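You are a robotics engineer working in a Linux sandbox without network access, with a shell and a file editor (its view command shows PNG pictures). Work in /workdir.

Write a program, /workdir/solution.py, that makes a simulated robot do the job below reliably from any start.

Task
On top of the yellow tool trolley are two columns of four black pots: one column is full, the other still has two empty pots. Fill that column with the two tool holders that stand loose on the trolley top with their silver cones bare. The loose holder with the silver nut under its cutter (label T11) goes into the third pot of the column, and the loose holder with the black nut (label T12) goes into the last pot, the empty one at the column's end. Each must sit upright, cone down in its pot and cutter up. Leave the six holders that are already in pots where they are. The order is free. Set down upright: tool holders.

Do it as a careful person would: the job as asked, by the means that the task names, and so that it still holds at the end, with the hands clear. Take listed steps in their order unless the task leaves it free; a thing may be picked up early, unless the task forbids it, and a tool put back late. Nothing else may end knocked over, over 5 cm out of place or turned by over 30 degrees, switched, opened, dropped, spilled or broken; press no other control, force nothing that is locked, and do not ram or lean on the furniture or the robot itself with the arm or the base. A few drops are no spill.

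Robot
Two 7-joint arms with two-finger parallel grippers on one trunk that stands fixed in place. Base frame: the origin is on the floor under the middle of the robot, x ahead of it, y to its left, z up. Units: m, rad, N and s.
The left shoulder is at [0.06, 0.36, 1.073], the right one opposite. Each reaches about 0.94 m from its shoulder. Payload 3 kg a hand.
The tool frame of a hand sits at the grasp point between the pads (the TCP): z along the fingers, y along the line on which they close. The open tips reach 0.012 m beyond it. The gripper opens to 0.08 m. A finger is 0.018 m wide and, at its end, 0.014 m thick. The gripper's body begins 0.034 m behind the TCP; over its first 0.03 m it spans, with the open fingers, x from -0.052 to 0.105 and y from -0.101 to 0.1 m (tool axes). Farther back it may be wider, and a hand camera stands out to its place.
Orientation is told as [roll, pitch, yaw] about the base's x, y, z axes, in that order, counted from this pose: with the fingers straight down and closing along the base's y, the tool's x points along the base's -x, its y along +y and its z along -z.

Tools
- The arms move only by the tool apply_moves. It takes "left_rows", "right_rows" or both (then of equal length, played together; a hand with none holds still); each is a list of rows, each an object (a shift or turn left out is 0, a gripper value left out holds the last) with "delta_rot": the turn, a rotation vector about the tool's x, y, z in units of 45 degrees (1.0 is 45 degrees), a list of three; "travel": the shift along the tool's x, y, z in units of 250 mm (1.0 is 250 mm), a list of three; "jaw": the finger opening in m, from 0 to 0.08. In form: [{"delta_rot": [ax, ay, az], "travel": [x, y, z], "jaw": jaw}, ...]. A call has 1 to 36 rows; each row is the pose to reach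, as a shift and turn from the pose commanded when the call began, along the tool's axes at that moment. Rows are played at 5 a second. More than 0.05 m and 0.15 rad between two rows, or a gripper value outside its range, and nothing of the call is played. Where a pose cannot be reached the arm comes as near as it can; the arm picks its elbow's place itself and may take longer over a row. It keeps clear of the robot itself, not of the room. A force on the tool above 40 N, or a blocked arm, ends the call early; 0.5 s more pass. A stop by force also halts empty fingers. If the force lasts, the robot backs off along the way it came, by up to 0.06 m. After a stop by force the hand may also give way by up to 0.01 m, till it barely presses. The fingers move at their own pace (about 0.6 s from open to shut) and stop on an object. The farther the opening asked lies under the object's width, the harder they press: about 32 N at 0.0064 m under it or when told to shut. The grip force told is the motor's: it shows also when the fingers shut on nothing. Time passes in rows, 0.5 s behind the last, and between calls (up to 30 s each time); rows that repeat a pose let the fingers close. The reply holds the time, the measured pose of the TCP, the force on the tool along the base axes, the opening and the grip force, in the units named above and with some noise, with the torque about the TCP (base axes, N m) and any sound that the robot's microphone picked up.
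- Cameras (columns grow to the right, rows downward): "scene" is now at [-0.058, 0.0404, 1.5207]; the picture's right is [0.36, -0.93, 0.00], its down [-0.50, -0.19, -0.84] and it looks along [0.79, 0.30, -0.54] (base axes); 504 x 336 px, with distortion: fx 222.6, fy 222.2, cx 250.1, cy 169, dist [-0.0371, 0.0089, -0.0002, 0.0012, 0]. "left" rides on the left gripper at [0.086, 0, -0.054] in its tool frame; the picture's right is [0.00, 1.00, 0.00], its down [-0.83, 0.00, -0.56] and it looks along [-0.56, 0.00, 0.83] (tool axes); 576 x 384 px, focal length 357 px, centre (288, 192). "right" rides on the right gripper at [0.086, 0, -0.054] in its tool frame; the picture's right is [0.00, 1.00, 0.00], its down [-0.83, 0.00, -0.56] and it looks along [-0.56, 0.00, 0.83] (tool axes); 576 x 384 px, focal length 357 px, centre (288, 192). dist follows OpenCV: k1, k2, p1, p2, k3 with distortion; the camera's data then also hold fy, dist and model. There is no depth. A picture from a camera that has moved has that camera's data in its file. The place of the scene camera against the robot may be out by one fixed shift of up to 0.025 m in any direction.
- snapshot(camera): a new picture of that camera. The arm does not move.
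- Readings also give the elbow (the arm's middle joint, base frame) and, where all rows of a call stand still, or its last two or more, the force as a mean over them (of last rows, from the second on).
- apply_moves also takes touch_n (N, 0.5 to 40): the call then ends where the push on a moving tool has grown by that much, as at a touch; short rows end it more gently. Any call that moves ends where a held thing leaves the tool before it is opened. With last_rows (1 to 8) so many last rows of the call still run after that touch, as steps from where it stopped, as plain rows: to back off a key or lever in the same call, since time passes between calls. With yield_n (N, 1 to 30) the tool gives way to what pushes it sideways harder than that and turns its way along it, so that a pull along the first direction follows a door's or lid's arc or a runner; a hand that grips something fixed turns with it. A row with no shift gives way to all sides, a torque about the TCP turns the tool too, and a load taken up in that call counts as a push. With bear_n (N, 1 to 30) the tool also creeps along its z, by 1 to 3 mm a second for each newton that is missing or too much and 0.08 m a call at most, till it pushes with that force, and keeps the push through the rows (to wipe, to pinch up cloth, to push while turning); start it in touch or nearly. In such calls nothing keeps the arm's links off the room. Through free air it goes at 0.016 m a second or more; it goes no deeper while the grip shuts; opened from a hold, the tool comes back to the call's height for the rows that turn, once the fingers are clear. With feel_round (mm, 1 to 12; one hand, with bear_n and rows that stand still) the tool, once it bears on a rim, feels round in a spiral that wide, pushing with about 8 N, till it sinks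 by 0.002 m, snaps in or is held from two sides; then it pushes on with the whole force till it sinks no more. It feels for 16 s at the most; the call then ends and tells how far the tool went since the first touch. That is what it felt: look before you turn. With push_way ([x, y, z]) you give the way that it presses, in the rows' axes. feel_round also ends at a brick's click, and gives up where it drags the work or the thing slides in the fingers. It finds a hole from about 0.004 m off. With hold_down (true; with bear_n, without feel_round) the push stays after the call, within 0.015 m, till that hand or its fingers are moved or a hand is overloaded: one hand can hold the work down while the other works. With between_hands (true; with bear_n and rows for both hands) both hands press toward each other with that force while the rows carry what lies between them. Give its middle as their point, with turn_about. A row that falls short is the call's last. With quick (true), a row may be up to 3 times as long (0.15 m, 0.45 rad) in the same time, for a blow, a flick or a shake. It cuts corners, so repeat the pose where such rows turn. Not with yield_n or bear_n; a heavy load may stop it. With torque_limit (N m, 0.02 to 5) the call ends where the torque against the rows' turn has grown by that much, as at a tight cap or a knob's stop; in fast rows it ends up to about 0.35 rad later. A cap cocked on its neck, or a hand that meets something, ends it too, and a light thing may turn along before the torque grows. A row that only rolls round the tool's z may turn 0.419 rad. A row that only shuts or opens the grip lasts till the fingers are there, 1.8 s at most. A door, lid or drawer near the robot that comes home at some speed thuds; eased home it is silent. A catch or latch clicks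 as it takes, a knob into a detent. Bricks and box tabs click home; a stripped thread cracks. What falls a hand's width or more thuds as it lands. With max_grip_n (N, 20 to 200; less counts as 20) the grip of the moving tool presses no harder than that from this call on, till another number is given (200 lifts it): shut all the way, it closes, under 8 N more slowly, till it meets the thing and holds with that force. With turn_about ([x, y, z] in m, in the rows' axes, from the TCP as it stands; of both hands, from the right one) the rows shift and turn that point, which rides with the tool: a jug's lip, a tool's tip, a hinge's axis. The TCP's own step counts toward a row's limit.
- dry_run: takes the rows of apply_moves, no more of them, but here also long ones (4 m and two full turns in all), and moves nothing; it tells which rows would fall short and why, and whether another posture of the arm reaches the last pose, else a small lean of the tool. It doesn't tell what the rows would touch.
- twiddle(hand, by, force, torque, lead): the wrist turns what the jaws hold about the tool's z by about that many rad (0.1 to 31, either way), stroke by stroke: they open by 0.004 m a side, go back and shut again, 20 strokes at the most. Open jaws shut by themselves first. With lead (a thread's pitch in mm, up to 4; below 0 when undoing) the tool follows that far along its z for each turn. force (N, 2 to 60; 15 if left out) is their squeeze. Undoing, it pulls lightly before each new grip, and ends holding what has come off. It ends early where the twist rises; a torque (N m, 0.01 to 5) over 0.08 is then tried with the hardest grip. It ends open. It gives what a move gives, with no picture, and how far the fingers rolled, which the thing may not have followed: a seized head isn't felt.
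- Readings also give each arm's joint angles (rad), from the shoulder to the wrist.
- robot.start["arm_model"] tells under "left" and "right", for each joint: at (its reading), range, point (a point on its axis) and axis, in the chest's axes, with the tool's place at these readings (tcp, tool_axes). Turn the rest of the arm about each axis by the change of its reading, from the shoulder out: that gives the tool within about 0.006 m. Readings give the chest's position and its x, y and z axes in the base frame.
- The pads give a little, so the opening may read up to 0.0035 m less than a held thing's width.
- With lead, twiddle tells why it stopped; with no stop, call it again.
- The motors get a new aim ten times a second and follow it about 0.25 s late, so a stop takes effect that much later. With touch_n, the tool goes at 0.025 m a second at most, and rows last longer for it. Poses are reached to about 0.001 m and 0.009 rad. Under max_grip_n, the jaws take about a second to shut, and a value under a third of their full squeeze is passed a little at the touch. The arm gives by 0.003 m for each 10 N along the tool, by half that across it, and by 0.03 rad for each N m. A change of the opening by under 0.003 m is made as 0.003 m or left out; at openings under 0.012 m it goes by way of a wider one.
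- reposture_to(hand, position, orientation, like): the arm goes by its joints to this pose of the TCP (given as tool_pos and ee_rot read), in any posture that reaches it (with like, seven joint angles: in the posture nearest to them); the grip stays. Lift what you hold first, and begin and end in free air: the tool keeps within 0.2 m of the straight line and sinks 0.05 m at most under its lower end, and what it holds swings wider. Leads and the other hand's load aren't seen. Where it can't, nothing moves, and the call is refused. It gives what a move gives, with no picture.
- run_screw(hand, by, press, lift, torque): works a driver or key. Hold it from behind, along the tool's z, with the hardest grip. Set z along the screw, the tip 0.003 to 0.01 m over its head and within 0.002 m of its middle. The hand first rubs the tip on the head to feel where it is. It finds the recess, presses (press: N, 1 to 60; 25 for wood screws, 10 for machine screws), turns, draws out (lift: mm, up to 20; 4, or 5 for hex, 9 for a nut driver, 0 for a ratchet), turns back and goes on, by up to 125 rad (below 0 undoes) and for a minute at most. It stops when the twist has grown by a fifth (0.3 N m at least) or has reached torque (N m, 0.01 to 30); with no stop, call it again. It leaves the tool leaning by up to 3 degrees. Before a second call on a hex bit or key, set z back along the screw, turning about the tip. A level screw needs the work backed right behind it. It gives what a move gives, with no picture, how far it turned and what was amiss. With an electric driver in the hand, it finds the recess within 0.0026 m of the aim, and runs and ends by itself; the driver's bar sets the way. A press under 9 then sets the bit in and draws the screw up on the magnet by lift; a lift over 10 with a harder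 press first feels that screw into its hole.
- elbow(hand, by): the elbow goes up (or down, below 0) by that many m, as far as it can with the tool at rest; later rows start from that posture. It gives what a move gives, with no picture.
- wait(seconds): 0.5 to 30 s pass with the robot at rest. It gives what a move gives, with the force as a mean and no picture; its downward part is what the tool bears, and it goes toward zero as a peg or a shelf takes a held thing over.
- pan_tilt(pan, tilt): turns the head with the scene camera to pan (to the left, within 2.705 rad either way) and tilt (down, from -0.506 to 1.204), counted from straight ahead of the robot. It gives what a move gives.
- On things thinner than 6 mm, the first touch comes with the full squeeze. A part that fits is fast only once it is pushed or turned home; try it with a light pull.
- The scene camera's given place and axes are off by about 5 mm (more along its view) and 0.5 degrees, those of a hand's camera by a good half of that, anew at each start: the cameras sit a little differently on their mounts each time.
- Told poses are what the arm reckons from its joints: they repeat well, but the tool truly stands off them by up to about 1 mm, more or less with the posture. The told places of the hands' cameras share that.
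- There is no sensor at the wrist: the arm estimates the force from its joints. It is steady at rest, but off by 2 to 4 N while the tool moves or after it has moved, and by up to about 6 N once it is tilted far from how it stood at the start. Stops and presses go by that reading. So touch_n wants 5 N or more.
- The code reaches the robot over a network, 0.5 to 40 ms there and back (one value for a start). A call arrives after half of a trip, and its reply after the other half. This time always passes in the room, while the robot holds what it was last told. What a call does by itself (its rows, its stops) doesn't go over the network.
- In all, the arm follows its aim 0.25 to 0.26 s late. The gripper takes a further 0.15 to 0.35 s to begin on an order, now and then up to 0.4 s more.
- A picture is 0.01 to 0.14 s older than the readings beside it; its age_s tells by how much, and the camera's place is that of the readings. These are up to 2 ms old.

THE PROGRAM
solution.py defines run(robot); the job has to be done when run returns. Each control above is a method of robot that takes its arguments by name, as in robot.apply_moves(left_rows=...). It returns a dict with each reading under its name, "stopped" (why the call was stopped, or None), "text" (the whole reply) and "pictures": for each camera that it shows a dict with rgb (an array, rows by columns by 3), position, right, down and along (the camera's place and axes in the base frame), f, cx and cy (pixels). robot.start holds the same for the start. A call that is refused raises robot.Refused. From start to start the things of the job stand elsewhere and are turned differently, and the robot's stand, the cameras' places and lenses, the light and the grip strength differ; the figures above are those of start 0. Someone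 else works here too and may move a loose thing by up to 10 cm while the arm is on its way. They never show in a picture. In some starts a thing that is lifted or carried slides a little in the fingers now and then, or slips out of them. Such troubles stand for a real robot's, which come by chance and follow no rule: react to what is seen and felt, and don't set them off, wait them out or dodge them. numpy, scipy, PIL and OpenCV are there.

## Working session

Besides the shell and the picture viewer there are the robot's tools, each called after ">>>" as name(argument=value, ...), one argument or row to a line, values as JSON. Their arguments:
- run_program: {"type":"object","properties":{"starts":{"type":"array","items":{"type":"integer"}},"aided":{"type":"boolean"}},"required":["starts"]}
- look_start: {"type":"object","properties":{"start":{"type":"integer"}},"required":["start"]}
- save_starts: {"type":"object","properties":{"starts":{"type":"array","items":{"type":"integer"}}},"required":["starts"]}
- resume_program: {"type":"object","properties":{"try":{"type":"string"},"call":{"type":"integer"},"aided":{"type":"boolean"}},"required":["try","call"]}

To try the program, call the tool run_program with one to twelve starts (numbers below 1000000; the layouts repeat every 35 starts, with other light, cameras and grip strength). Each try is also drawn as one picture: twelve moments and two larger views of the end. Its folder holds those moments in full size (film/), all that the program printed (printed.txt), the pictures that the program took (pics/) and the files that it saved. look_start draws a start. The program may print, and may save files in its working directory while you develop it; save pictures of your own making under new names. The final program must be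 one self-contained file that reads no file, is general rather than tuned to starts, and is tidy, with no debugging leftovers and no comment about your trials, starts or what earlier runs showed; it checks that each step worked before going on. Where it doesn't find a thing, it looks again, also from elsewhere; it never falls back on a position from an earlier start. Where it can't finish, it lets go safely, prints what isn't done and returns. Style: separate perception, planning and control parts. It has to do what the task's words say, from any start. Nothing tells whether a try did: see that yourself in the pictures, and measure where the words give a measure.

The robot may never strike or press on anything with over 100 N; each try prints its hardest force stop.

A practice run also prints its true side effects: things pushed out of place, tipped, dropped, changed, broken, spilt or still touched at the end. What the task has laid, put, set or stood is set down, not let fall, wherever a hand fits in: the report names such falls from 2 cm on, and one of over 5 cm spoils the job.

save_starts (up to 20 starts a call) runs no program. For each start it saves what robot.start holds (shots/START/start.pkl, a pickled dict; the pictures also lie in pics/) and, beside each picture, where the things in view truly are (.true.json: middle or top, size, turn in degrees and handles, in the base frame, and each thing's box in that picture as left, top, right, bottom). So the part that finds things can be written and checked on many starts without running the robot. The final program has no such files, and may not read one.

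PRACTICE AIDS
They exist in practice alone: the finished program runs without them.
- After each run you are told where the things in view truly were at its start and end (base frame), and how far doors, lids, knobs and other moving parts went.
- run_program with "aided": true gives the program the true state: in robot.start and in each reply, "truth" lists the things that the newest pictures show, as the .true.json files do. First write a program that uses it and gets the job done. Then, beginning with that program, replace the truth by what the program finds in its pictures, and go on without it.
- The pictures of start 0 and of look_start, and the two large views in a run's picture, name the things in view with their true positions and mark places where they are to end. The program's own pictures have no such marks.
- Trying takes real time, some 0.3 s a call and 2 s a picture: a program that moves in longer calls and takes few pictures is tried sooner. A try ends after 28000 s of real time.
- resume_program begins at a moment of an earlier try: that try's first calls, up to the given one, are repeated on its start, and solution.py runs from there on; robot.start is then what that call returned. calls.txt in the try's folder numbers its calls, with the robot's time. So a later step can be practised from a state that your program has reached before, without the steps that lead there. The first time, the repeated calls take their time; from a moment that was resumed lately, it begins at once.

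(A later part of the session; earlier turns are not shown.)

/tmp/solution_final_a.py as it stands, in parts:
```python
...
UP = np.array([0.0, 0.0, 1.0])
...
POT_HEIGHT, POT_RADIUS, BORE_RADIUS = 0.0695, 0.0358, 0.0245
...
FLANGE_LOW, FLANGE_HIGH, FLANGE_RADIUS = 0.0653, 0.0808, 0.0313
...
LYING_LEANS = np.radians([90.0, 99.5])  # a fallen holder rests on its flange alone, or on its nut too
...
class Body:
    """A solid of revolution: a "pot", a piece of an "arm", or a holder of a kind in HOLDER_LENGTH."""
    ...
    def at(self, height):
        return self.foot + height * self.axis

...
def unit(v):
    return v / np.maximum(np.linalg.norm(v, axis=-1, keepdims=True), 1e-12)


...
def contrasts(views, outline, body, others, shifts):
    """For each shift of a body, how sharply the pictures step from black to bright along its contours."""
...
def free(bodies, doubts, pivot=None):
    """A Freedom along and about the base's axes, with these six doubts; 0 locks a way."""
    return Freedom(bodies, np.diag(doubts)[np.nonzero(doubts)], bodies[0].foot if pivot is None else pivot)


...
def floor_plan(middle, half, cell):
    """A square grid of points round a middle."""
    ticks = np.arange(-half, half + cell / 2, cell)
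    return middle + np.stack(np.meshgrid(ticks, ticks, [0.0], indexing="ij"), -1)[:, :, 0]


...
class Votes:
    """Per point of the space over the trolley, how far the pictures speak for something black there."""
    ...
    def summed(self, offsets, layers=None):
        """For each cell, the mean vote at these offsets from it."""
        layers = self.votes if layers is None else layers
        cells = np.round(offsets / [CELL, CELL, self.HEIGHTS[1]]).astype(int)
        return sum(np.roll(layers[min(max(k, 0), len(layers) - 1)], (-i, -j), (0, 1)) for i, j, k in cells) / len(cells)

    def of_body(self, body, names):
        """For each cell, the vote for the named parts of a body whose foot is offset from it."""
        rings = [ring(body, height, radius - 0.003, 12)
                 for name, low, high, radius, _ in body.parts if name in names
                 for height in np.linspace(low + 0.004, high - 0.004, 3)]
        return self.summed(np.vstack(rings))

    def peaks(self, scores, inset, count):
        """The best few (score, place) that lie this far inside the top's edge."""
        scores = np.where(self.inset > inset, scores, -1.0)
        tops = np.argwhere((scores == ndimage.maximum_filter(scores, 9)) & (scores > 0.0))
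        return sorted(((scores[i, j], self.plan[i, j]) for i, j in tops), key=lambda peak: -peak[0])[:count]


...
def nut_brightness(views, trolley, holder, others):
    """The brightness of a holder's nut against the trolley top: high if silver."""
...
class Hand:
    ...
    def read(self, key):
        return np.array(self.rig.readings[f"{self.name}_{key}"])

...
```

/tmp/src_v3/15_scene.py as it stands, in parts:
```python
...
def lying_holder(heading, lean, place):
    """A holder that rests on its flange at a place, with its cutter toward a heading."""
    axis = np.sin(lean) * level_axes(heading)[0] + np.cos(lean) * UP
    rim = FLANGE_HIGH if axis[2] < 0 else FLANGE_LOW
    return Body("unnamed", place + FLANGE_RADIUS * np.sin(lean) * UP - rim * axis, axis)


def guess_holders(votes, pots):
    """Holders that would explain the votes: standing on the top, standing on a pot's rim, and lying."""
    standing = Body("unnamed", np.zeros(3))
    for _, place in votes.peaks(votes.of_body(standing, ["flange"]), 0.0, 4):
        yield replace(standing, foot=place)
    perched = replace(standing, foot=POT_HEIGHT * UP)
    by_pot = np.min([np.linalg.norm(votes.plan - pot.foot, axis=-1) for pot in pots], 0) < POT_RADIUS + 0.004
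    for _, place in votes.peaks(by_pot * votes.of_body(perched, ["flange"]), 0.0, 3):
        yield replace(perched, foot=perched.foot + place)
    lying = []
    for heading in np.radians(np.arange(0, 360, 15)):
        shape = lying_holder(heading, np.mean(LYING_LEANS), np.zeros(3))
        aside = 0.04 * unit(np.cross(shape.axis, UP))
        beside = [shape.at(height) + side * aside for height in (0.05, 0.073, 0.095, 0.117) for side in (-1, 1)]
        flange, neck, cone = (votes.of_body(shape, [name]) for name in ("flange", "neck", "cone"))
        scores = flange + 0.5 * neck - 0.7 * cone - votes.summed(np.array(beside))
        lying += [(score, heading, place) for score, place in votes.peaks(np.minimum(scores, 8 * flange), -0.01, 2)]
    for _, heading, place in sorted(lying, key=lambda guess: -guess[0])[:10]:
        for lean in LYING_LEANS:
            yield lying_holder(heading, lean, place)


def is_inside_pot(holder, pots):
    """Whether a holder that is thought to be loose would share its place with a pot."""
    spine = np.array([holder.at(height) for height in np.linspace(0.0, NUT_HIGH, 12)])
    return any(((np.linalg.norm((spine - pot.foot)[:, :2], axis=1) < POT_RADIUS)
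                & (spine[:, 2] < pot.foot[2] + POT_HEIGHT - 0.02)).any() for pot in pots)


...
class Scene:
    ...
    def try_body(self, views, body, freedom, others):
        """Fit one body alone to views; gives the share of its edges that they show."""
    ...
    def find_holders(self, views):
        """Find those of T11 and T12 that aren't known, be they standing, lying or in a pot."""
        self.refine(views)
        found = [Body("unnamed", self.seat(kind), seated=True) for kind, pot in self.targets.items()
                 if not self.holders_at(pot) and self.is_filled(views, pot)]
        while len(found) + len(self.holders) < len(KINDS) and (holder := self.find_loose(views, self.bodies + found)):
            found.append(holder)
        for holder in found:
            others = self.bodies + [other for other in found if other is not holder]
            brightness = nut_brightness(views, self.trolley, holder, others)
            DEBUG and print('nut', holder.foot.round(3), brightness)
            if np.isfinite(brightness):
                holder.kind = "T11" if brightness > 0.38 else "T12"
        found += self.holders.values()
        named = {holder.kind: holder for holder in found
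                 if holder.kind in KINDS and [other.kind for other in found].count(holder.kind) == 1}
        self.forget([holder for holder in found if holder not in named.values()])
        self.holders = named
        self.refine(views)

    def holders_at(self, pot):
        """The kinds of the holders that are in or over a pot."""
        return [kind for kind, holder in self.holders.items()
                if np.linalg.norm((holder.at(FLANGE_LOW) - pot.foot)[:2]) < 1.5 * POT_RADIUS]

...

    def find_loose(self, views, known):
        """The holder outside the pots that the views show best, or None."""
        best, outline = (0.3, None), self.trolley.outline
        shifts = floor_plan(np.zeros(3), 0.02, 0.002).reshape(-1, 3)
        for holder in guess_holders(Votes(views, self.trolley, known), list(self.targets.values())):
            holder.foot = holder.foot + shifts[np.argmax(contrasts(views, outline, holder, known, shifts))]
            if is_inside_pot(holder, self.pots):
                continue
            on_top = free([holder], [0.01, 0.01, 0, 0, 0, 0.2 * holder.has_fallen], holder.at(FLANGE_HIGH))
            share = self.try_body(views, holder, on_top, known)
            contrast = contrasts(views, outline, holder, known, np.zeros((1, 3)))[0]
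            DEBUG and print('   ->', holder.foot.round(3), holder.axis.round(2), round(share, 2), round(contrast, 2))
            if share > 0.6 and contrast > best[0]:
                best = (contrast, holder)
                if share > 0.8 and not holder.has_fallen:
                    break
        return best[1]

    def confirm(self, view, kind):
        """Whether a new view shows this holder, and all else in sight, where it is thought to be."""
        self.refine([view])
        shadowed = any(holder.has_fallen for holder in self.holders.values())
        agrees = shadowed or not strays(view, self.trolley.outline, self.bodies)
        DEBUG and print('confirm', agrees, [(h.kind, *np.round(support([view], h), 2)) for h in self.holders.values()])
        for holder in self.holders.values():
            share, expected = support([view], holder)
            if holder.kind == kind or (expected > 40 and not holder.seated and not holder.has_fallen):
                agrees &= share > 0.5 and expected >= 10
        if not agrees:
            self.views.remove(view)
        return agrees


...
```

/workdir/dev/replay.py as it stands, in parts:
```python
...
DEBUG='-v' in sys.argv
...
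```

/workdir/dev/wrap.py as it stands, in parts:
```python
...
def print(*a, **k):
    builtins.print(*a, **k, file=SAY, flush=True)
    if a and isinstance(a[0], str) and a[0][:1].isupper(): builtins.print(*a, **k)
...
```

```bash
cd /workdir && export OMP_NUM_THREADS=1 && python3 - <<'EOF'
s=open('src/15_scene.py').read()
a=s.index('def guess_holders'); b=s.index('def is_inside_pot')
s=s[:a]+'''def upright_guesses(votes, pots):
    """Holders that would explain the votes if they stood on the top, or on the rim of one of the pots."""
    standing, perched = (Body("unnamed", height * UP) for height in (0.0, POT_HEIGHT))
    by_pot = np.min([np.linalg.norm(votes.plan - pot.foot, axis=-1) for pot in pots], 0) < POT_RADIUS + 0.004
    return [replace(shape, foot=shape.foot + place) for shape, where, count in [(standing, 1, 4), (perched, by_pot, 3)]
            for _, place in votes.peaks(where * votes.of_body(shape, ["flange"]), 0.0, count)]


def lying_guesses(votes):
    """Holders that lie, turned every way, at the few places where the votes speak for a flange on edge."""
    headings = np.radians(np.arange(0, 360, 12))
    scores = []
    for heading in headings:
        shape = lying_holder(heading, np.mean(LYING_LEANS), np.zeros(3))
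        aside = 0.04 * unit(np.cross(shape.axis, UP))
        beside = [shape.at(height) + side * aside for height in (0.05, 0.073, 0.095, 0.117) for side in (-1, 1)]
        flange, neck, cone = (votes.of_body(shape, [name]) for name in ("flange", "neck", "cone"))
        scores.append(np.minimum(flange + 0.5 * neck - 0.7 * cone - votes.summed(np.array(beside)), 8 * flange))
    return [lying_holder(heading, lean, place) for _, place in votes.peaks(np.max(scores, 0), -0.01, 3)
            for heading in headings for lean in LYING_LEANS]


'''+s[b:]
a=s.index('    def find_loose'); b=s.index('    def confirm')
s=s[:a]+'''    def find_loose(self, views, known):
        """The holder outside the pots that the views show best, or None."""
        votes = Votes(views, self.trolley, known)
        fits = self.fit_guesses(views, upright_guesses(votes, self.targets.values()), known)
        if not any(share > 0.8 for share, _, _ in fits):
            fits += self.fit_guesses(views, lying_guesses(votes), known)
        good = [(contrast, holder) for share, contrast, holder in fits if share > 0.6 and contrast > 0.3]
        return max(good, key=lambda fit: fit[0])[1] if good else None

    def fit_guesses(self, views, guesses, known, count=6):
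        """Fit the most promising guesses; gives (share of edges shown, contrast, holder) for each."""
        shifts = floor_plan(np.zeros(3), 0.02, 0.002).reshape(-1, 3)
        promise = {}
        for holder in guesses:
            steps = contrasts(views, self.trolley.outline, holder, known, shifts)
            holder.foot = holder.foot + shifts[np.argmax(steps)]
            if not is_inside_pot(holder, self.pots):
                promise[holder] = steps.max()
        fits = []
        for holder in sorted(promise, key=promise.get, reverse=True)[:count]:
            on_top = free([holder], [0.01, 0.01, 0, 0, 0, 0.2 * holder.has_fallen], holder.at(FLANGE_HIGH))
            share = self.try_body(views, holder, on_top, known)
            fits.append((share, contrasts(views, self.trolley.outline, holder, known, np.zeros((1, 3)))[0], holder))
            DEBUG and print('   ->', holder.foot.round(3), holder.axis.round(2), np.round([promise[holder], *fits[-1][:2]], 2))
        return fits

'''+s[b:]
old=s[s.index('        for holder in found:\n            others'):s.index('        found += self.holders.values()')]
s=s.replace(old,'        self.name(views, found)\n')
s=s.replace('''    def holders_at(self, pot):''','''    def name(self, views, found):
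        """Tell T11 from T12 by the nut; where both nuts are seen, each is judged against the other."""
        nuts = [nut_brightness(views, self.trolley, holder, [body for body in self.bodies + found if body is not holder])
                for holder in found]
        DEBUG and print('nut', np.round(nuts, 3))
        split = np.clip(np.mean(nuts), 0.32, 0.42) if np.isfinite(nuts).sum() == 2 else 0.37
        for holder, brightness in zip(found, nuts):
            if np.isfinite(brightness):
                holder.kind = "T11" if brightness > split else "T12"

    def holders_at(self, pot):''')
open('src/15_scene.py','w').write(s)
EOF
time timeout 560 python3 dev/replay.py 016_start30 -v 2>&1 | cut -c1-170 | head -150
```

```text
   -> [ 0.718 -0.033  0.78 ] [0. 0. 1.] [0.72 0.98 0.76]
   -> [1.156 0.034 0.78 ] [0. 0. 1.] [0.25 0.33 0.22]
   -> [0.898 0.068 0.849] [0. 0. 1.] [0.21 0.35 0.24]
   -> [0.916 0.02  0.78 ] [0. 0. 1.] [0.17 0.27 0.19]
   -> [1.21  0.051 0.78 ] [0. 0. 1.] [0.04 0.   0.01]
   -> [ 1.164 -0.083  0.78 ] [0. 0. 1.] [0.29 0.31 0.28]
   -> [1.156 0.034 0.78 ] [0. 0. 1.] [0.25 0.32 0.22]
   -> [0.898 0.068 0.849] [0. 0. 1.] [0.21 0.35 0.24]
   -> [0.916 0.02  0.78 ] [0. 0. 1.] [0.17 0.27 0.19]
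   -> [1.21  0.051 0.78 ] [0. 0. 1.] [0.04 0.   0.01]
   -> [ 0.899 -0.071  0.811] [0.66 0.75 0.  ] [0.66 0.82 0.67]
   -> [ 0.894 -0.067  0.824] [ 0.71  0.69 -0.17] [0.61 0.64 0.62]
   -> [ 0.893 -0.066  0.824] [ 0.73  0.67 -0.17] [0.5  0.61 0.62]
   -> [0.993 0.036 0.811] [-0.67 -0.75  0.  ] [0.49 0.56 0.52]
   -> [ 0.899 -0.07   0.811] [0.66 0.75 0.  ] [0.47 0.84 0.67]
   -> [ 1.031 -0.012  0.824] [-0.99  0.03 -0.17] [0.44 0.41 0.48]
nut [0.28  0.403]
   -> [ 0.718 -0.033  0.78 ] [0. 0. 1.] [0.72 0.96 0.74]
   -> [ 1.162 -0.095  0.78 ] [0. 0. 1.] [0.32 0.22 0.29]
   -> [ 1.162 -0.095  0.78 ] [0. 0. 1.] [0.32 0.25 0.28]
   -> [ 0.842 -0.077  0.78 ] [0. 0. 1.] [0.21 0.23 0.21]
   -> [ 1.162 -0.095  0.78 ] [0. 0. 1.] [0.32 0.22 0.29]
   -> [ 1.162 -0.095  0.78 ] [0. 0. 1.] [0.32 0.25 0.28]
   -> [ 1.161 -0.089  0.78 ] [0. 0. 1.] [0.29 0.28 0.33]
   -> [ 0.842 -0.077  0.78 ] [0. 0. 1.] [0.22 0.23 0.21]
   -> [ 0.821 -0.152  0.824] [ 0.67  0.73 -0.17] [0.51 0.57 0.55]
   -> [ 0.812 -0.145  0.824] [ 0.77  0.61 -0.17] [0.43 0.49 0.46]
   -> [ 0.909 -0.04   0.811] [-0.55 -0.83  0.  ] [0.42 0.52 0.39]
   -> [ 0.946 -0.071  0.811] [-0.96 -0.28  0.  ] [0.42 0.34 0.41]
   -> [ 1.265 -0.022  0.811] [-0.68 -0.73  0.  ] [0.41 0.36 0.35]
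   -> [ 0.829 -0.157  0.824] [ 0.56  0.81 -0.17] [0.41 0.41 0.45]
nut [0.294]
#32 n4 12s | T11 MISSING | T12 [ 0.718 -0.033  0.863] err 14710.5 tilt 0/0  []
   -> [ 0.718 -0.034  0.78 ] [0. 0. 1.] [0.74 0.98 0.75]
   -> [ 0.832 -0.079  0.78 ] [0. 0. 1.] [0.27 0.24 0.27]
   -> [ 0.831 -0.079  0.78 ] [0. 0. 1.] [0.25 0.24 0.27]
   -> [ 0.832 -0.079  0.78 ] [0. 0. 1.] [0.26 0.26 0.27]
   -> [ 0.832 -0.079  0.78 ] [0. 0. 1.] [0.25 0.25 0.27]
   -> [1.156 0.027 0.78 ] [0. 0. 1.] [0.07 0.   0.06]
   -> [ 0.818 -0.151  0.824] [ 0.7   0.69 -0.17] [0.61 0.64 0.59]
   -> [ 0.816 -0.149  0.824] [ 0.72  0.67 -0.17] [0.46 0.65 0.59]
   -> [ 0.954 -0.1    0.824] [-0.98  0.08 -0.17] [0.43 0.48 0.46]
   -> [ 0.947 -0.073  0.811] [-0.97 -0.25  0.  ] [0.41 0.43 0.4 ]
   -> [ 0.947 -0.074  0.824] [-0.96 -0.24 -0.17] [0.41 0.36 0.42]
   -> [ 0.918 -0.008  0.824] [-0.42 -0.89 -0.17] [0.4  0.45 0.37]
nut [0.307 0.566]
#42 n4 12s | T11 [ 0.874 -0.095  0.811] err 14690.3 tilt 91/0  | T12 [ 0.718 -0.034  0.863] err 14710.6 tilt 0/0  
   -> [ 1.147 -0.142  0.78 ] [0. 0. 1.] [0.2  0.32 0.21]
   -> [ 1.147 -0.145  0.78 ] [0. 0. 1.] [0.19 0.22 0.2 ]
   -> [ 0.86  -0.059  0.78 ] [0. 0. 1.] [0.17 0.24 0.15]
   -> [ 0.848 -0.117  0.78 ] [0. 0. 1.] [0.16 0.3  0.16]
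   -> [ 0.821 -0.152  0.824] [ 0.67  0.72 -0.17] [0.43 0.51 0.45]
   -> [ 0.815 -0.146  0.824] [ 0.74  0.65 -0.17] [0.34 0.5  0.42]
   -> [ 0.919 -0.044  0.811] [-0.66 -0.75  0.  ] [0.33 0.53 0.29]
   -> [ 0.913 -0.004  0.824] [-0.33 -0.93 -0.17] [0.31 0.27 0.31]
   -> [ 0.946 -0.062  0.811] [-0.92 -0.38  0.  ] [0.31 0.32 0.35]
   -> [ 1.18  -0.188  0.811] [-1.    0.04  0.  ] [0.3  0.22 0.3 ]
nut []
#52 n4 10s | T11 MISSING | T12 MISSING []
   -> [ 0.718 -0.034  0.78 ] [0. 0. 1.] [0.8  0.99 0.81]
   -> [ 1.157 -0.012  0.78 ] [0. 0. 1.] [0.38 0.33 0.34]
   -> [ 0.828 -0.079  0.78 ] [0. 0. 1.] [0.2  0.18 0.21]
   -> [ 1.165 -0.081  0.78 ] [0. 0. 1.] [0.02 0.17 0.3 ]
   -> [ 1.157 -0.012  0.78 ] [0. 0. 1.] [0.38 0.35 0.35]
   -> [ 1.157 -0.069  0.78 ] [0. 0. 1.] [0.32 0.34 0.34]
   -> [ 0.831 -0.08   0.78 ] [0. 0. 1.] [0.2  0.16 0.19]
   -> [ 1.175 -0.077  0.78 ] [0. 0. 1.] [0.02 0.02 0.03]
   -> [ 0.82  -0.153  0.824] [ 0.67  0.73 -0.17] [0.63 0.64 0.64]
   -> [ 0.813 -0.149  0.824] [ 0.75  0.64 -0.17] [0.53 0.58 0.57]
   -> [ 0.949 -0.082  0.824] [-0.98 -0.14 -0.17] [0.5  0.36 0.49]
   -> [ 0.954 -0.097  0.824] [-0.99  0.04 -0.17] [0.5  0.39 0.51]
   -> [ 0.945 -0.065  0.824] [-0.92 -0.35 -0.17] [0.49 0.41 0.47]
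   -> [ 0.949 -0.079  0.811] [-0.99 -0.17  0.  ] [0.49 0.36 0.48]
nut [0.285 0.537]
#63 n6 18s | T11 [ 0.874 -0.095  0.812] err 14690.1 tilt 90/0  | T12 [ 0.718 -0.034  0.864] err 14710.6 tilt 0/0  
   -> [ 0.718 -0.034  0.78 ] [0. 0. 1.] [0.73 0.98 0.76]
   -> [ 1.161 -0.085  0.78 ] [0. 0. 1.] [0.29 0.27 0.3 ]
   -> [ 0.581 -0.073  0.78 ] [0. 0. 1.] [0.26 0.25 0.23]
   -> [ 0.577 -0.066  0.78 ] [0. 0. 1.] [0.19 0.15 0.18]
   -> [ 1.162 -0.085  0.78 ] [0. 0. 1.] [0.29 0.3  0.31]
   -> [ 0.581 -0.073  0.78 ] [0. 0. 1.] [0.25 0.24 0.23]
   -> [ 1.162 -0.085  0.78 ] [0. 0. 1.] [0.24 0.29 0.32]
   -> [ 0.577 -0.066  0.78 ] [0. 0. 1.] [0.19 0.15 0.18]
   -> [0.637 0.002 0.824] [-0.55 -0.82 -0.17] [0.48 0.3  0.22]
   -> [ 0.536 -0.144  0.824] [ 0.63  0.76 -0.17] [0.46 0.59 0.49]
   -> [ 1.264 -0.023  0.811] [-0.67 -0.74  0.  ] [0.4  0.35 0.34]
   -> [ 0.63  -0.032  0.811] [-0.65 -0.76  0.  ] [0.4  0.66 0.39]
   -> [ 0.53  -0.136  0.824] [ 0.73  0.67 -0.17] [0.39 0.62 0.44]
   -> [ 1.255 -0.156  0.811] [-0.55  0.84  0.  ] [0.38 0.35 0.36]
nut [0.285 0.494]
#92 n4 12s | T11 [ 0.586 -0.083  0.812] err 14843.3 tilt 90/0  | T12 [ 0.718 -0.034  0.863] err 14710.5 tilt 0/0  
   -> [ 0.718 -0.034  0.78 ] [0. 0. 1.] [0.74 0.99 0.75]
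   -> [ 0.576 -0.079  0.78 ] [0. 0. 1.] [0.3  0.32 0.28]
   -> [ 0.545 -0.091  0.78 ] [0. 0. 1.] [0.22 0.25 0.18]
   -> [1.025 0.341 0.78 ] [0. 0. 1.] [0.18 0.   0.  ]
   -> [ 0.576 -0.079  0.78 ] [0. 0. 1.] [0.3  0.32 0.29]
   -> [ 0.545 -0.091  0.78 ] [0. 0. 1.] [0.22 0.25 0.18]
   -> [1.025 0.341 0.78 ] [0. 0. 1.] [0.18 0.   0.  ]
   -> [1.07  0.169 0.78 ] [0. 0. 1.] [0.  0.  0.1]
   -> [ 0.534 -0.142  0.824] [ 0.66  0.73 -0.17] [0.63 0.61 0.67]
   -> [ 0.539 -0.146  0.824] [ 0.6   0.78 -0.17] [0.41 0.55 0.62]
   -> [ 0.531 -0.135  0.811] [0.73 0.68 0.  ] [0.41 0.53 0.58]
   -> [ 0.532 -0.141  0.824] [ 0.68  0.71 -0.17] [0.39 0.61 0.66]
   -> [ 0.629 -0.032  0.811] [-0.63 -0.78  0.  ] [0.37 0.5  0.33]
   -> [ 0.669 -0.068  0.811] [-0.99 -0.17  0.  ] [0.36 0.22 0.34]
nut [0.303 0.502]
#102 n4 13s | T11 [ 0.586 -0.084  0.813] err 14844.1 tilt 92/0  | T12 [ 0.718 -0.034  0.863] err 14710.5 tilt 0/0  
   -> [ 1.147 -0.128  0.78 ] [0. 0. 1.] [0.27 0.29 0.26]
   -> [ 1.147 -0.122  0.78 ] [0. 0. 1.] [0.27 0.3  0.26]
   -> [ 1.146 -0.128  0.78 ] [0. 0. 1.] [0.26 0.3  0.24]
   -> [ 1.147 -0.154  0.78 ] [0. 0. 1.] [0.16 0.17 0.15]
   -> [ 1.174 -0.161  0.824] [-0.94 -0.3  -0.17] [0.29 0.16 0.26]
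   -> [ 1.181 -0.188  0.811] [-1.    0.04  0.  ] [0.28 0.24 0.3 ]
   -> [ 1.162 -0.187  0.811] [-1.    0.03  0.  ] [0.28 0.22 0.27]
   -> [ 1.174 -0.177  0.824] [-0.98 -0.09 -0.17] [0.28 0.22 0.3 ]
   -> [ 1.175 -0.161  0.824] [-0.94 -0.3  -0.17] [0.27 0.15 0.24]
   -> [ 1.183 -0.166  0.811] [-0.97 -0.23  0.  ] [0.27 0.14 0.27]
nut []
#112 n4 10s | T11 MISSING | T12 MISSING []
   -> [ 0.718 -0.034  0.78 ] [0. 0. 1.] [0.8  0.97 0.8 ]
   -> [ 0.574 -0.076  0.78 ] [0. 0. 1.] [0.28 0.23 0.3 ]
   -> [ 0.56  -0.064  0.78 ] [0. 0. 1.] [0.17 0.1  0.15]
   -> [ 0.506 -0.145  0.78 ] [0. 0. 1.] [0.14 0.1  0.02]
   -> [ 1.157 -0.001  0.78 ] [0. 0. 1.] [0.36 0.37 0.34]
   -> [ 0.574 -0.076  0.78 ] [0. 0. 1.] [0.28 0.23 0.3 ]
   -> [ 0.56  -0.064  0.78 ] [0. 0. 1.] [0.17 0.1  0.15]
   -> [ 0.506 -0.145  0.78 ] [0. 0. 1.] [0.14 0.1  0.02]
   -> [ 0.534 -0.143  0.824] [ 0.66  0.74 -0.17] [0.65 0.59 0.68]
   -> [ 0.537 -0.145  0.811] [0.63 0.78 0.  ] [0.59 0.85 0.7 ]
   -> [ 1.267 -0.023  0.811] [-0.71 -0.71  0.  ] [0.45 0.38 0.36]
   -> [ 1.234 -0.15   0.811] [-0.26  0.97  0.  ] [0.44 0.46 0.36]
   -> [ 0.539 -0.146  0.824] [ 0.61  0.78 -0.17] [0.42 0.55 0.62]
   -> [ 0.532 -0.141  0.824] [ 0.68  0.71 -0.17] [0.42 0.59 0.64]
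nut [0.281 0.505]
#123 n6 16s | T11 [ 0.587 -0.084  0.812] err 14844.1 tilt 90/0  | T12 [ 0.718 -0.034  0.863] err 14710.5 tilt 0/0  
   -> [ 0.718 -0.034  0.78 ] [0. 0. 1.] [0.74 0.97 0.75]
   -> [ 1.162 -0.09   0.78 ] [0. 0. 1.] [0.3  0.28 0.31]
   -> [ 1.162 -0.09   0.78 ] [0. 0. 1.] [0.25 0.3  0.31]
   -> [ 0.581 -0.073  0.78 ] [0. 0. 1.] [0.23 0.2  0.23]
   -> [ 1.162 -0.09   0.78 ] [0. 0. 1.] [0.3  0.28 0.31]
   -> [ 1.162 -0.09   0.78 ] [0. 0. 1.] [0.25 0.3  0.31]
   -> [1.161 0.002 0.78 ] [0. 0. 1.] [0.24 0.3  0.31]
   -> [ 0.581 -0.073  0.78 ] [0. 0. 1.] [0.22 0.2  0.23]
   -> [ 0.535 -0.144  0.824] [ 0.64  0.75 -0.17] [0.43 0.53 0.47]
   -> [0.636 0.004 0.824] [-0.53 -0.83 -0.17] [0.43 0.31 0.21]
   -> [ 1.266 -0.023  0.811] [-0.7  -0.71  0.  ] [0.41 0.36 0.35]
   -> [ 0.63  -0.032  0.811] [-0.65 -0.76  0.  ] [0.39 0.72 0.39]
   -> [ 0.54  -0.148  0.824] [ 0.57  0.8  -0.17] [0.39 0.62 0.46]
   -> [ 1.265 -0.142  0.811] [-0.68  0.74  0.  ] [0.38 0.34 0.28]
nut [0.283 0.493]
real	4m31.270s
user	4m14.349s
sys	0m2.601s
```

```bash
cd /workdir && export OMP_NUM_THREADS=1 && python3 - <<'EOF'
def sub(path, old, new):
    s=open(path).read()
    assert s.count(old)==1, (path, old, s.count(old))
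    open(path,'w').write(s.replace(old,new))
sub('src/15_scene.py','''    rim = FLANGE_HIGH if axis[2] < 0 else FLANGE_LOW
    return Body("unnamed", place + FLANGE_RADIUS * np.sin(lean) * UP - rim * axis, axis)
''','''    return Body("unnamed", place + FLANGE_RADIUS * np.sin(lean) * UP - FLANGE_HIGH * axis, axis)
''')
sub('src/15_scene.py','''    """A holder that rests on its flange at a place, with its cutter toward a heading."""''','''    """A holder that rests on its flange's upper rim at a place, with its cutter toward a heading."""''')
sub('src/15_scene.py','floor_plan(np.zeros(3), 0.02, 0.002)','floor_plan(np.zeros(3), 0.024, 0.002)')
EOF
ls runs | tr '\n' ' '; for r in runs/*/; do if [ -f $r/log.pkl ] && grep -q "survey.*axis=array(\[ *-\?0\.[0-9]*[1-9]" $r/say.txt; then echo $r; fi; done
(timeout 1500 python3 dev/replay.py 016_start30 -v > /tmp/mc/r16.txt 2>&1 &) ; sleep 400; grep -v "^   ->" /tmp/mc/r16.txt | cut -c1-170
```

```text
003_start0 004_start0 005_start0 006_start0 006_start1 006_start13 006_start16 006_start2 006_start4 006_start6 006_start8 007_start3 007_start4 008_start0 008_start1 008_start10 008_start11 008_start12 008_start13 008_start2 008_start5 008_start6 008_start7 008_start8 008_start9 009_start1 009_start8 010_start10 010_start2 010_start5 010_start7 011_start14 011_start15 011_start17 011_start18 011_start19 011_start20 011_start21 011_start22 011_start23 011_start24 012_start17 013_start35 013_start36 013_start37 013_start38 013_start39 013_start40 013_start41 013_start42 013_start43 013_start44 013_start45 013_start46 014_start25 014_start26 014_start27 014_start28 014_start29 014_start30 014_start31 014_start32 014_start33 014_start34 016_start30 runs/007_start4/
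runs/010_start10/
runs/010_start2/
runs/010_start5/
runs/010_start7/
runs/011_start17/
runs/012_start17/
runs/013_start42/
runs/016_start30/
nut [0.28  0.408]
nut [0.294 0.568]
#32 n4 12s | T11 [ 0.873 -0.094  0.811] err 14690.2 tilt 89/0  | T12 [ 0.718 -0.033  0.863] err 14710.5 tilt 0/0  
nut [0.307 0.57 ]
#42 n4 12s | T11 [ 0.874 -0.095  0.811] err 14690.2 tilt 90/0  | T12 [ 0.718 -0.034  0.863] err 14710.6 tilt 0/0  
nut [0.544]
#52 n4 20s | T11 [ 0.874 -0.094  0.812] err 14689.8 tilt 89/0  | T12 MISSING []
nut [0.285 0.564]
#63 n6 18s | T11 [ 0.874 -0.095  0.811] err 14690.0 tilt 89/0  | T12 [ 0.718 -0.034  0.864] err 14710.6 tilt 0/0  
nut [0.285 0.468]
#92 n4 12s | T11 [ 0.586 -0.083  0.813] err 14843.0 tilt 90/0  | T12 [ 0.718 -0.034  0.863] err 14710.5 tilt 0/0  
nut [0.303 0.502]
#102 n4 12s | T11 [ 0.586 -0.084  0.813] err 14844.2 tilt 92/0  | T12 [ 0.718 -0.034  0.864] err 14710.5 tilt 0/0  
nut []
#112 n4 10s | T11 MISSING | T12 MISSING []
nut [0.281 0.505]
#123 n6 18s | T11 [ 0.587 -0.084  0.812] err 14844.1 tilt 90/0  | T12 [ 0.718 -0.034  0.863] err 14710.5 tilt 0/0  
nut [0.283 0.485]
#150 n4 12s | T11 [ 0.586 -0.082  0.813] err 14843.0 tilt 90/0  | T12 [ 0.718 -0.034  0.863] err 14710.5 tilt 0/0  
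nut [0.3   0.495]
#160 n4 13s | T11 [ 0.586 -0.084  0.811] err 14844.7 tilt 90/0  | T12 [ 0.718 -0.034  0.863] err 14710.4 tilt 0/0  
nut []
#170 n4 11s | T11 MISSING | T12 MISSING []
nut [0.279 0.513]
#181 n6 17s | T11 [ 0.586 -0.084  0.812] err 14844.2 tilt 90/0  | T12 [ 0.718 -0.034  0.864] err 14710.5 tilt 0/0  
nut [0.286 0.484]
#201 n4 11s | T11 [ 0.586 -0.083  0.812] err 14843.4 tilt 90/0  | T12 [ 0.718 -0.034  0.863] err 14710.5 tilt 0/0  
nut [0.305 0.497]
#211 n4 12s | T11 [ 0.586 -0.084  0.811] err 14844.7 tilt 90/0  | T12 [ 0.718 -0.034  0.863] err 14710.6 tilt 0/0  
nut []
#221 n4 10s | T11 MISSING | T12 MISSING []
nut [0.278 0.513]
#232 n6 18s | T11 [ 0.586 -0.084  0.812] err 14844.2 tilt 90/0  | T12 [ 0.718 -0.034  0.863] err 14710.5 tilt 0/0  
nut [0.288 0.483]
#252 n4 12s | T11 [ 0.586 -0.083  0.812] err 14843.4 tilt 90/0  | T12 [ 0.718 -0.034  0.863] err 14710.5 tilt 0/0  
nut [0.309 0.503]
#262 n4 12s | T11 [ 0.586 -0.084  0.812] err 14845.0 tilt 93/0  | T12 [ 0.718 -0.034  0.863] err 14710.5 tilt 0/0  
nut []
#272 n4 10s | T11 MISSING | T12 MISSING []
nut [0.278 0.51 ]
#283 n6 18s | T11 [ 0.586 -0.084  0.812] err 14844.2 tilt 90/0  | T12 [ 0.718 -0.034  0.864] err 14710.5 tilt 0/0  
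nut [0.284 0.485]
#303 n4 12s | T11 [ 0.586 -0.083  0.812] err 14844.0 tilt 90/0  | T12 [ 0.718 -0.033  0.863] err 14710.5 tilt 0/0  
nut [0.304 0.492]
#313 n4 13s | T11 [ 0.586 -0.084  0.812] err 14844.7 tilt 93/0  | T12 [ 0.718 -0.033  0.863] err 14710.4 tilt 0/0  
nut [nan]
#323 n4 20s | T11 MISSING | T12 MISSING []
nut [0.278 0.505]
#334 n6 19s | T11 [ 0.586 -0.084  0.812] err 14844.1 tilt 90/0  | T12 [ 0.718 -0.034  0.863] err 14710.5 tilt 0/0  
nut [0.287 0.487]
#354 n4 12s | T11 [ 0.586 -0.082  0.813] err 14843.2 tilt 90/0  | T12 [ 0.718 -0.033  0.863] err 14710.5 tilt 0/0  
nut [0.3   0.499]
#364 n4 13s | T11 [ 0.586 -0.084  0.811] err 14844.6 tilt 90/0  | T12 [ 0.718 -0.034  0.863] err 14710.6 tilt 0/0  
nut []
#374 n4 10s | T11 MISSING | T12 MISSING []grep: runs/004_start0//say.txt: No such file or directory
grep: runs/005_start0//say.txt: No such file or directory
```

```bash
cd /workdir && export OMP_NUM_THREADS=1; pkill -f replay.py; (for r in 010_start10 010_start2 010_start5 013_start42; do echo == $r; python3 dev/replay.py $r; done > /tmp/mc/ra.txt 2>&1 &); (for r in 010_start7 007_start4 011_start17 012_start17; do echo == $r; python3 dev/replay.py $r; done > /tmp/mc/rb.txt 2>&1 &); sleep 560; cut -c1-200 /tmp/mc/ra.txt /tmp/mc/rb.txt; pgrep -f replay.py
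```

```text
== 010_start10
#33 n4 13s | T11 [0.891 0.228 0.811] err 0.8 tilt 91/90  | T12 [0.609 0.107 0.863] err 0.5 tilt 0/0  
#58 n4 13s | T11 [0.891 0.228 0.811] err 0.8 tilt 91/90  | T12 [0.595 0.175 0.933] err 0.5 tilt 0/0  
#68 n3 9s | T11 [0.892 0.229 0.81 ] err 0.9 tilt 91/90  | T12 [0.595 0.175 0.932] err 0.7 tilt 0/0  
#76 n4 13s | T11 [0.891 0.228 0.811] err 0.6 tilt 91/90  | T12 [0.595 0.175 0.932] err 0.8 tilt 0/0  
#87 n4 13s | T11 [0.891 0.228 0.811] err 0.8 tilt 91/90  | T12 [0.595 0.175 0.932] err 0.6 tilt 0/0  
#97 n3 9s | T11 [0.891 0.228 0.81 ] err 0.9 tilt 91/90  | T12 [0.595 0.175 0.932] err 0.9 tilt 0/0  
#105 n4 13s | T11 [0.891 0.228 0.811] err 0.8 tilt 91/90  | T12 [0.595 0.175 0.932] err 0.7 tilt 0/0  
#122 n4 13s | T11 [0.891 0.228 0.81 ] err 0.9 tilt 91/90  | T12 [0.595 0.175 0.932] err 0.7 tilt 0/0  
#132 n3 9s | T11 [0.892 0.228 0.811] err 0.6 tilt 91/90  | T12 [0.595 0.175 0.932] err 0.7 tilt 0/0  
#140 n4 13s | T11 [0.892 0.228 0.811] err 0.4 tilt 91/90  | T12 [0.595 0.175 0.932] err 0.7 tilt 0/0  
#151 n4 13s | T11 [0.891 0.228 0.811] err 0.6 tilt 91/90  | T12 [0.595 0.175 0.932] err 0.6 tilt 0/0  
#161 n3 10s | T11 [0.892 0.228 0.811] err 0.4 tilt 90/90  | T12 [0.595 0.175 0.932] err 0.6 tilt 0/0  
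#169 n4 12s | T11 [0.891 0.228 0.811] err 0.7 tilt 91/90  | T12 [0.595 0.175 0.933] err 0.6 tilt 0/0  
#200 n4 21s | T11 [0.892 0.228 0.81 ] err 0.8 tilt 91/90  | T12 MISSING [(0.158, [0.893, 0.228, 0.81], 90), (0.167, [0.62, 0.051, 0.811], 90)]
#220 n4 20s | T11 [0.892 0.228 0.81 ] err 1.1 tilt 92/90  | T12 MISSING [(0.158, [0.893, 0.228, 0.81], 90), (0.167, [0.62, 0.051, 0.811], 90)]
#248 n4 13s | T11 [0.892 0.228 0.81 ] err 1.0 tilt 92/90  | T12 [0.64  0.063 0.863] err 0.3 tilt 0/0  
#287 n4 12s | T11 [0.892 0.228 0.81 ] err 1.1 tilt 91/90  | T12 [0.59  0.209 0.868] err 1.9 tilt 0/0 seated 
#306 n4 12s | T11 [0.892 0.228 0.811] err 1.1 tilt 91/90  | T12 [0.59  0.209 0.868] err 1.8 tilt 0/0 seated 
#326 n4 11s | T11 [0.892 0.228 0.81 ] err 0.9 tilt 91/90  | T12 [0.59  0.209 0.868] err 1.8 tilt 0/0 seated 
#336 n3 9s | T11 [0.892 0.228 0.81 ] err 0.7 tilt 91/90  | T12 [0.59  0.209 0.868] err 1.8 tilt 0/0 seated 
#354 n3 9s | T11 [0.892 0.228 0.81 ] err 0.7 tilt 91/90  | T12 [0.59  0.209 0.868] err 1.9 tilt 0/0 seated 
#381 n3 9s | T11 [0.751 0.164 0.811] err 0.6 tilt 91/90  | T12 [0.59  0.209 0.868] err 1.9 tilt 0/0 seated 
#408 n3 2s | T11 [0.745 0.156 0.859] err 0.6 tilt 0/0  | T12 [0.59  0.209 0.868] err 1.9 tilt 0/0 seated 
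#435 n3 1s | T11 [0.668 0.287 0.864] err 1.2 tilt 0/0 seated | T12 [0.59  0.209 0.868] err 1.9 tilt 0/0 seated 
== 010_start2
#33 n4 12s | T11 [0.806 0.188 0.81 ] err 1.0 tilt 90/90  | T12 [0.63  0.089 0.862] err 1.2 tilt 0/0  
#60 n4 13s | T11 [0.806 0.188 0.81 ] err 1.0 tilt 90/90  | T12 [0.628 0.087 0.862] err 1.2 tilt 0/0  
#98 n4 12s | T11 [0.806 0.188 0.81 ] err 1.1 tilt 90/90  | T12 [0.584 0.202 0.867] err 1.0 tilt 0/0 seated 
#126 n4 3s | T11 [0.615 0.024 0.858] err 0.7 tilt 0/0  | T12 [0.584 0.201 0.867] err 1.1 tilt 0/0 seated 
#151 n4 11s | T11 [0.676 0.111 0.811] err 0.6 tilt 90/90  | T12 [0.584 0.201 0.867] err 1.1 tilt 0/0 seated 
#178 n4 11s | T11 [0.65  0.152 0.81 ] err 0.9 tilt 90/90  | T12 [0.584 0.201 0.867] err 1.1 tilt 0/0 seated 
#188 n3 9s | T11 [0.65  0.152 0.81 ] err 1.1 tilt 91/90  | T12 [0.584 0.201 0.867] err 1.1 tilt 0/0 seated 
#196 n4 11s | T11 [0.65  0.152 0.811] err 0.7 tilt 90/90  | T12 [0.584 0.201 0.868] err 0.7 tilt 0/0 seated 
== 010_start5
#33 n4 3s | T11 [0.816 0.204 0.858] err 0.5 tilt 0/0  | T12 [ 0.726 -0.04   0.863] err 0.3 tilt 0/0  
#77 n4 11s | T11 [0.752 0.238 0.863] err 0.5 tilt 0/0 seated | T12 [0.68  0.039 0.81 ] err 0.4 tilt 98/99  
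#95 n4 12s | T11 [0.752 0.238 0.863] err 0.5 tilt 0/0 seated | T12 [0.68  0.039 0.81 ] err 0.3 tilt 98/99  
#113 n4 12s | T11 [0.752 0.238 0.863] err 0.4 tilt 0/0 seated | T12 [0.68  0.039 0.81 ] err 0.3 tilt 98/99  
#131 n4 12s | T11 [0.752 0.238 0.863] err 0.5 tilt 0/0 seated | T12 [0.68  0.039 0.81 ] err 0.4 tilt 98/99  
#149 n4 11s | T11 [0.752 0.238 0.863] err 0.5 tilt 0/0 seated | T12 [0.681 0.039 0.81 ] err 0.5 tilt 98/99  
#169 n4 11s | T11 [0.752 0.238 0.863] err 0.5 tilt 0/0 seated | T12 [0.68  0.039 0.81 ] err 0.4 tilt 98/99  
#189 n4 12s | T11 [0.752 0.238 0.863] err 0.5 tilt 0/0 seated | T12 [0.68  0.039 0.81 ] err 0.3 tilt 98/99  
#207 n4 11s | T11 [0.752 0.238 0.863] err 0.5 tilt 0/0 seated | T12 [0.68  0.039 0.81 ] err 0.3 tilt 98/99  
#227 n4 12s | T11 [0.752 0.238 0.863] err 0.5 tilt 0/0 seated | T12 [0.68  0.039 0.81 ] err 0.3 tilt 98/99  
#257 n4 11s | T11 [0.752 0.238 0.863] err 0.5 tilt 0/0 seated | T12 MISSING [(0.167, [0.557, -0.051, 0.811], 90)]
#267 n4 11s | T11 [0.752 0.238 0.863] err 0.5 tilt 0/0 seated | T12 [ 0.556 -0.051  0.81 ] err 1.3 tilt 89/90  
#277 n4 10s | T11 [0.752 0.238 0.863] err 0.2 tilt 0/0 seated | T12 [ 0.557 -0.052  0.81 ] err 1.1 tilt 89/90  
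#288 n4 11s | T11 [0.752 0.238 0.863] err 0.4 tilt 0/0 seated | T12 MISSING [(0.167, [0.557, -0.051, 0.811], 90)]
== 010_start7
#34 n4 13s | T11 [ 0.826 -0.385  0.812] err 1.1 tilt 91/90  | T12 [ 0.447 -0.344  0.864] err 1.7 tilt 0/0  
#60 n4 22s | T11 [ 0.826 -0.385  0.812] err 1.4 tilt 91/90  | T12 [ 0.435 -0.421  0.813] err 2.1 tilt 90/90  
#78 n4 22s | T11 [ 0.826 -0.385  0.812] err 1.3 tilt 91/90  | T12 [ 0.435 -0.421  0.813] err 2.0 tilt 90/90  
#107 n4 13s | T11 [ 0.826 -0.385  0.812] err 1.3 tilt 91/90  | T12 [ 0.508 -0.422  0.864] err 1.5 tilt 0/0  
#145 n4 12s | T11 [ 0.826 -0.385  0.812] err 1.3 tilt 91/90  | T12 [ 0.59  -0.269  0.869] err 2.0 tilt 0/0 seated 
#174 n4 12s | T11 [ 0.85  -0.444  0.812] err 1.2 tilt 91/90  | T12 [ 0.59  -0.269  0.869] err 2.0 tilt 0/0 seated 
#194 n4 12s | T11 [ 0.85  -0.444  0.812] err 1.3 tilt 91/90  | T12 [ 0.59  -0.269  0.869] err 1.9 tilt 0/0 seated 
#223 n4 12s | T11 [ 0.837 -0.433  0.811] err 2.2 tilt 90/90  | T12 [ 0.59  -0.269  0.869] err 2.0 tilt 0/0 seated 
#241 n4 12s | T11 [ 0.837 -0.433  0.812] err 2.0 tilt 90/90  | T12 [ 0.59  -0.269  0.869] err 2.0 tilt 0/0 seated 
#259 n4 11s | T11 [ 0.837 -0.433  0.812] err 2.0 tilt 91/90  | T12 [ 0.59  -0.269  0.869] err 2.0 tilt 0/0 seated 
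#277 n4 11s | T11 [ 0.837 -0.433  0.812] err 2.0 tilt 90/90  | T12 [ 0.59  -0.269  0.869] err 2.0 tilt 0/0 seated 
#297 n4 11s | T11 [ 0.837 -0.433  0.812] err 2.1 tilt 90/90  | T12 [ 0.59  -0.269  0.869] err 2.0 tilt 0/0 seated 
#325 n4 11s | T11 [ 0.833 -0.434  0.812] err 1.6 tilt 90/90  | T12 [ 0.591 -0.269  0.869] err 2.1 tilt 0/0 seated 
#354 n4 12s | T11 [ 0.842 -0.433  0.812] err 2.1 tilt 90/90  | T12 [ 0.59  -0.269  0.869] err 2.1 tilt 0/0 seated 
#383 n4 11s | T11 [ 0.831 -0.433  0.812] err 2.0 tilt 91/90  | T12 [ 0.59  -0.269  0.869] err 2.1 tilt 0/0 seated 
#412 n4 12s | T11 [ 0.842 -0.434  0.812] err 1.3 tilt 90/90  | T12 [ 0.59  -0.269  0.869] err 2.0 tilt 0/0 seated 
== 007_start4
#32 n4 13s | T11 [1.038 0.291 0.808] err 4.1 tilt 89/90  | T12 [0.705 0.055 0.862] err 2.1 tilt 0/0  
#56 n4 12s | T11 [1.038 0.291 0.809] err 3.9 tilt 89/90  | T12 [0.704 0.056 0.862] err 1.9 tilt 0/0  
#86 n4 12s | T11 [1.038 0.291 0.808] err 4.3 tilt 89/90  | T12 [0.702 0.135 0.867] err 2.1 tilt 0/0 seated 
#96 n4 12s | T11 [1.038 0.291 0.808] err 4.4 tilt 89/90  | T12 [0.702 0.135 0.867] err 2.1 tilt 0/0 seated 
#106 n4 11s | T11 [1.038 0.29  0.809] err 3.2 tilt 89/90  | T12 [0.702 0.135 0.867] err 1.8 tilt 0/0 seated 
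#116 n4 12s | T11 [1.038 0.29  0.809] err 2.8 tilt 90/90  | T12 [0.702 0.135 0.867] err 2.1 tilt 0/0 seated 
#127 n4 12s | T11 [1.038 0.291 0.809] err 3.7 tilt 89/90  | T12 [0.701 0.135 0.867] err 1.9 tilt 0/0 seated 
#137 n4 11s | T11 [1.037 0.29  0.809] err 3.2 tilt 91/90  | T12 [0.701 0.135 0.867] err 2.1 tilt 0/0 seated 
#147 n4 12s | T11 [1.037 0.29  0.809] err 2.9 tilt 90/90  | T12 [0.701 0.135 0.867] err 2.0 tilt 0/0 seated 
== 011_start17
#33 n4 3s | T11 [0.904 0.133 0.858] err 14507.3 tilt 0/0  | T12 [ 0.701 -0.037  0.862] err 14722.6 tilt 0/0  
#59 n4 12s | T11 [0.938 0.169 0.81 ] err 14493.4 tilt 91/0  | T12 [ 0.701 -0.037  0.862] err 14722.6 tilt 0/0  
#85 n4 12s | T11 [0.892 0.102 0.809] err 14560.1 tilt 90/0  | T12 [ 0.701 -0.037  0.862] err 14722.7 tilt 0/0  
#112 n4 12s | T11 [0.805 0.068 0.81 ] err 14629.6 tilt 90/0  | T12 [ 0.701 -0.037  0.862] err 14722.7 tilt 0/0  
#136 n4 12s | T11 [0.807 0.067 0.81 ] err 14629.2 tilt 90/0  | T12 [ 0.701 -0.037  0.862] err 14722.7 tilt 0/0  
#160 n4 12s | T11 [0.793 0.075 0.81 ] err 14631.7 tilt 90/0  | T12 [ 0.701 -0.037  0.862] err 14722.8 tilt 0/0  
#184 n4 12s | T11 [0.882 0.021 0.81 ] err 14615.4 tilt 90/0  | T12 [ 0.701 -0.037  0.862] err 14722.8 tilt 0/0  
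#213 n4 11s | T11 [0.883 0.021 0.809] err 14615.3 tilt 88/0  | T12 [0.678 0.155 0.867] err 14616.5 tilt 0/0 seated 
#223 n4 11s | T11 MISSING | T12 [0.678 0.155 0.867] err 14616.3 tilt 0/0 seated []
#234 n6 16s | T11 [0.882 0.021 0.809] err 14615.4 tilt 89/0  | T12 [0.678 0.155 0.867] err 14616.3 tilt 0/0 seated 
#248 n6 16s | T11 [0.882 0.021 0.809] err 14615.4 tilt 89/0  | T12 [0.678 0.155 0.867] err 14616.0 tilt 0/0 seated 
== 012_start17
#33 n4 12s | T11 [0.896 0.124 0.81 ] err 14544.0 tilt 91/0  | T12 [ 0.701 -0.037  0.862] err 14722.6 tilt 0/0  
#51 n4 12s | T11 [0.848 0.079 0.81 ] err 14598.4 tilt 91/0  | T12 [ 0.701 -0.037  0.862] err 14722.6 tilt 0/0  
#80 n4 4s | T11 [0.61  0.043 0.858] err 14727.6 tilt 0/0  | T12 [ 0.701 -0.037  0.862] err 14722.5 tilt 0/0  
#105 n4 4s | T11 [0.611 0.045 0.858] err 14726.5 tilt 0/0  | T12 [ 0.701 -0.037  0.862] err 14722.6 tilt 0/0  
#130 n4 3s | T11 [0.611 0.046 0.858] err 14725.4 tilt 0/0  | T12 [ 0.701 -0.037  0.862] err 14722.7 tilt 0/0  
7012
7013
```

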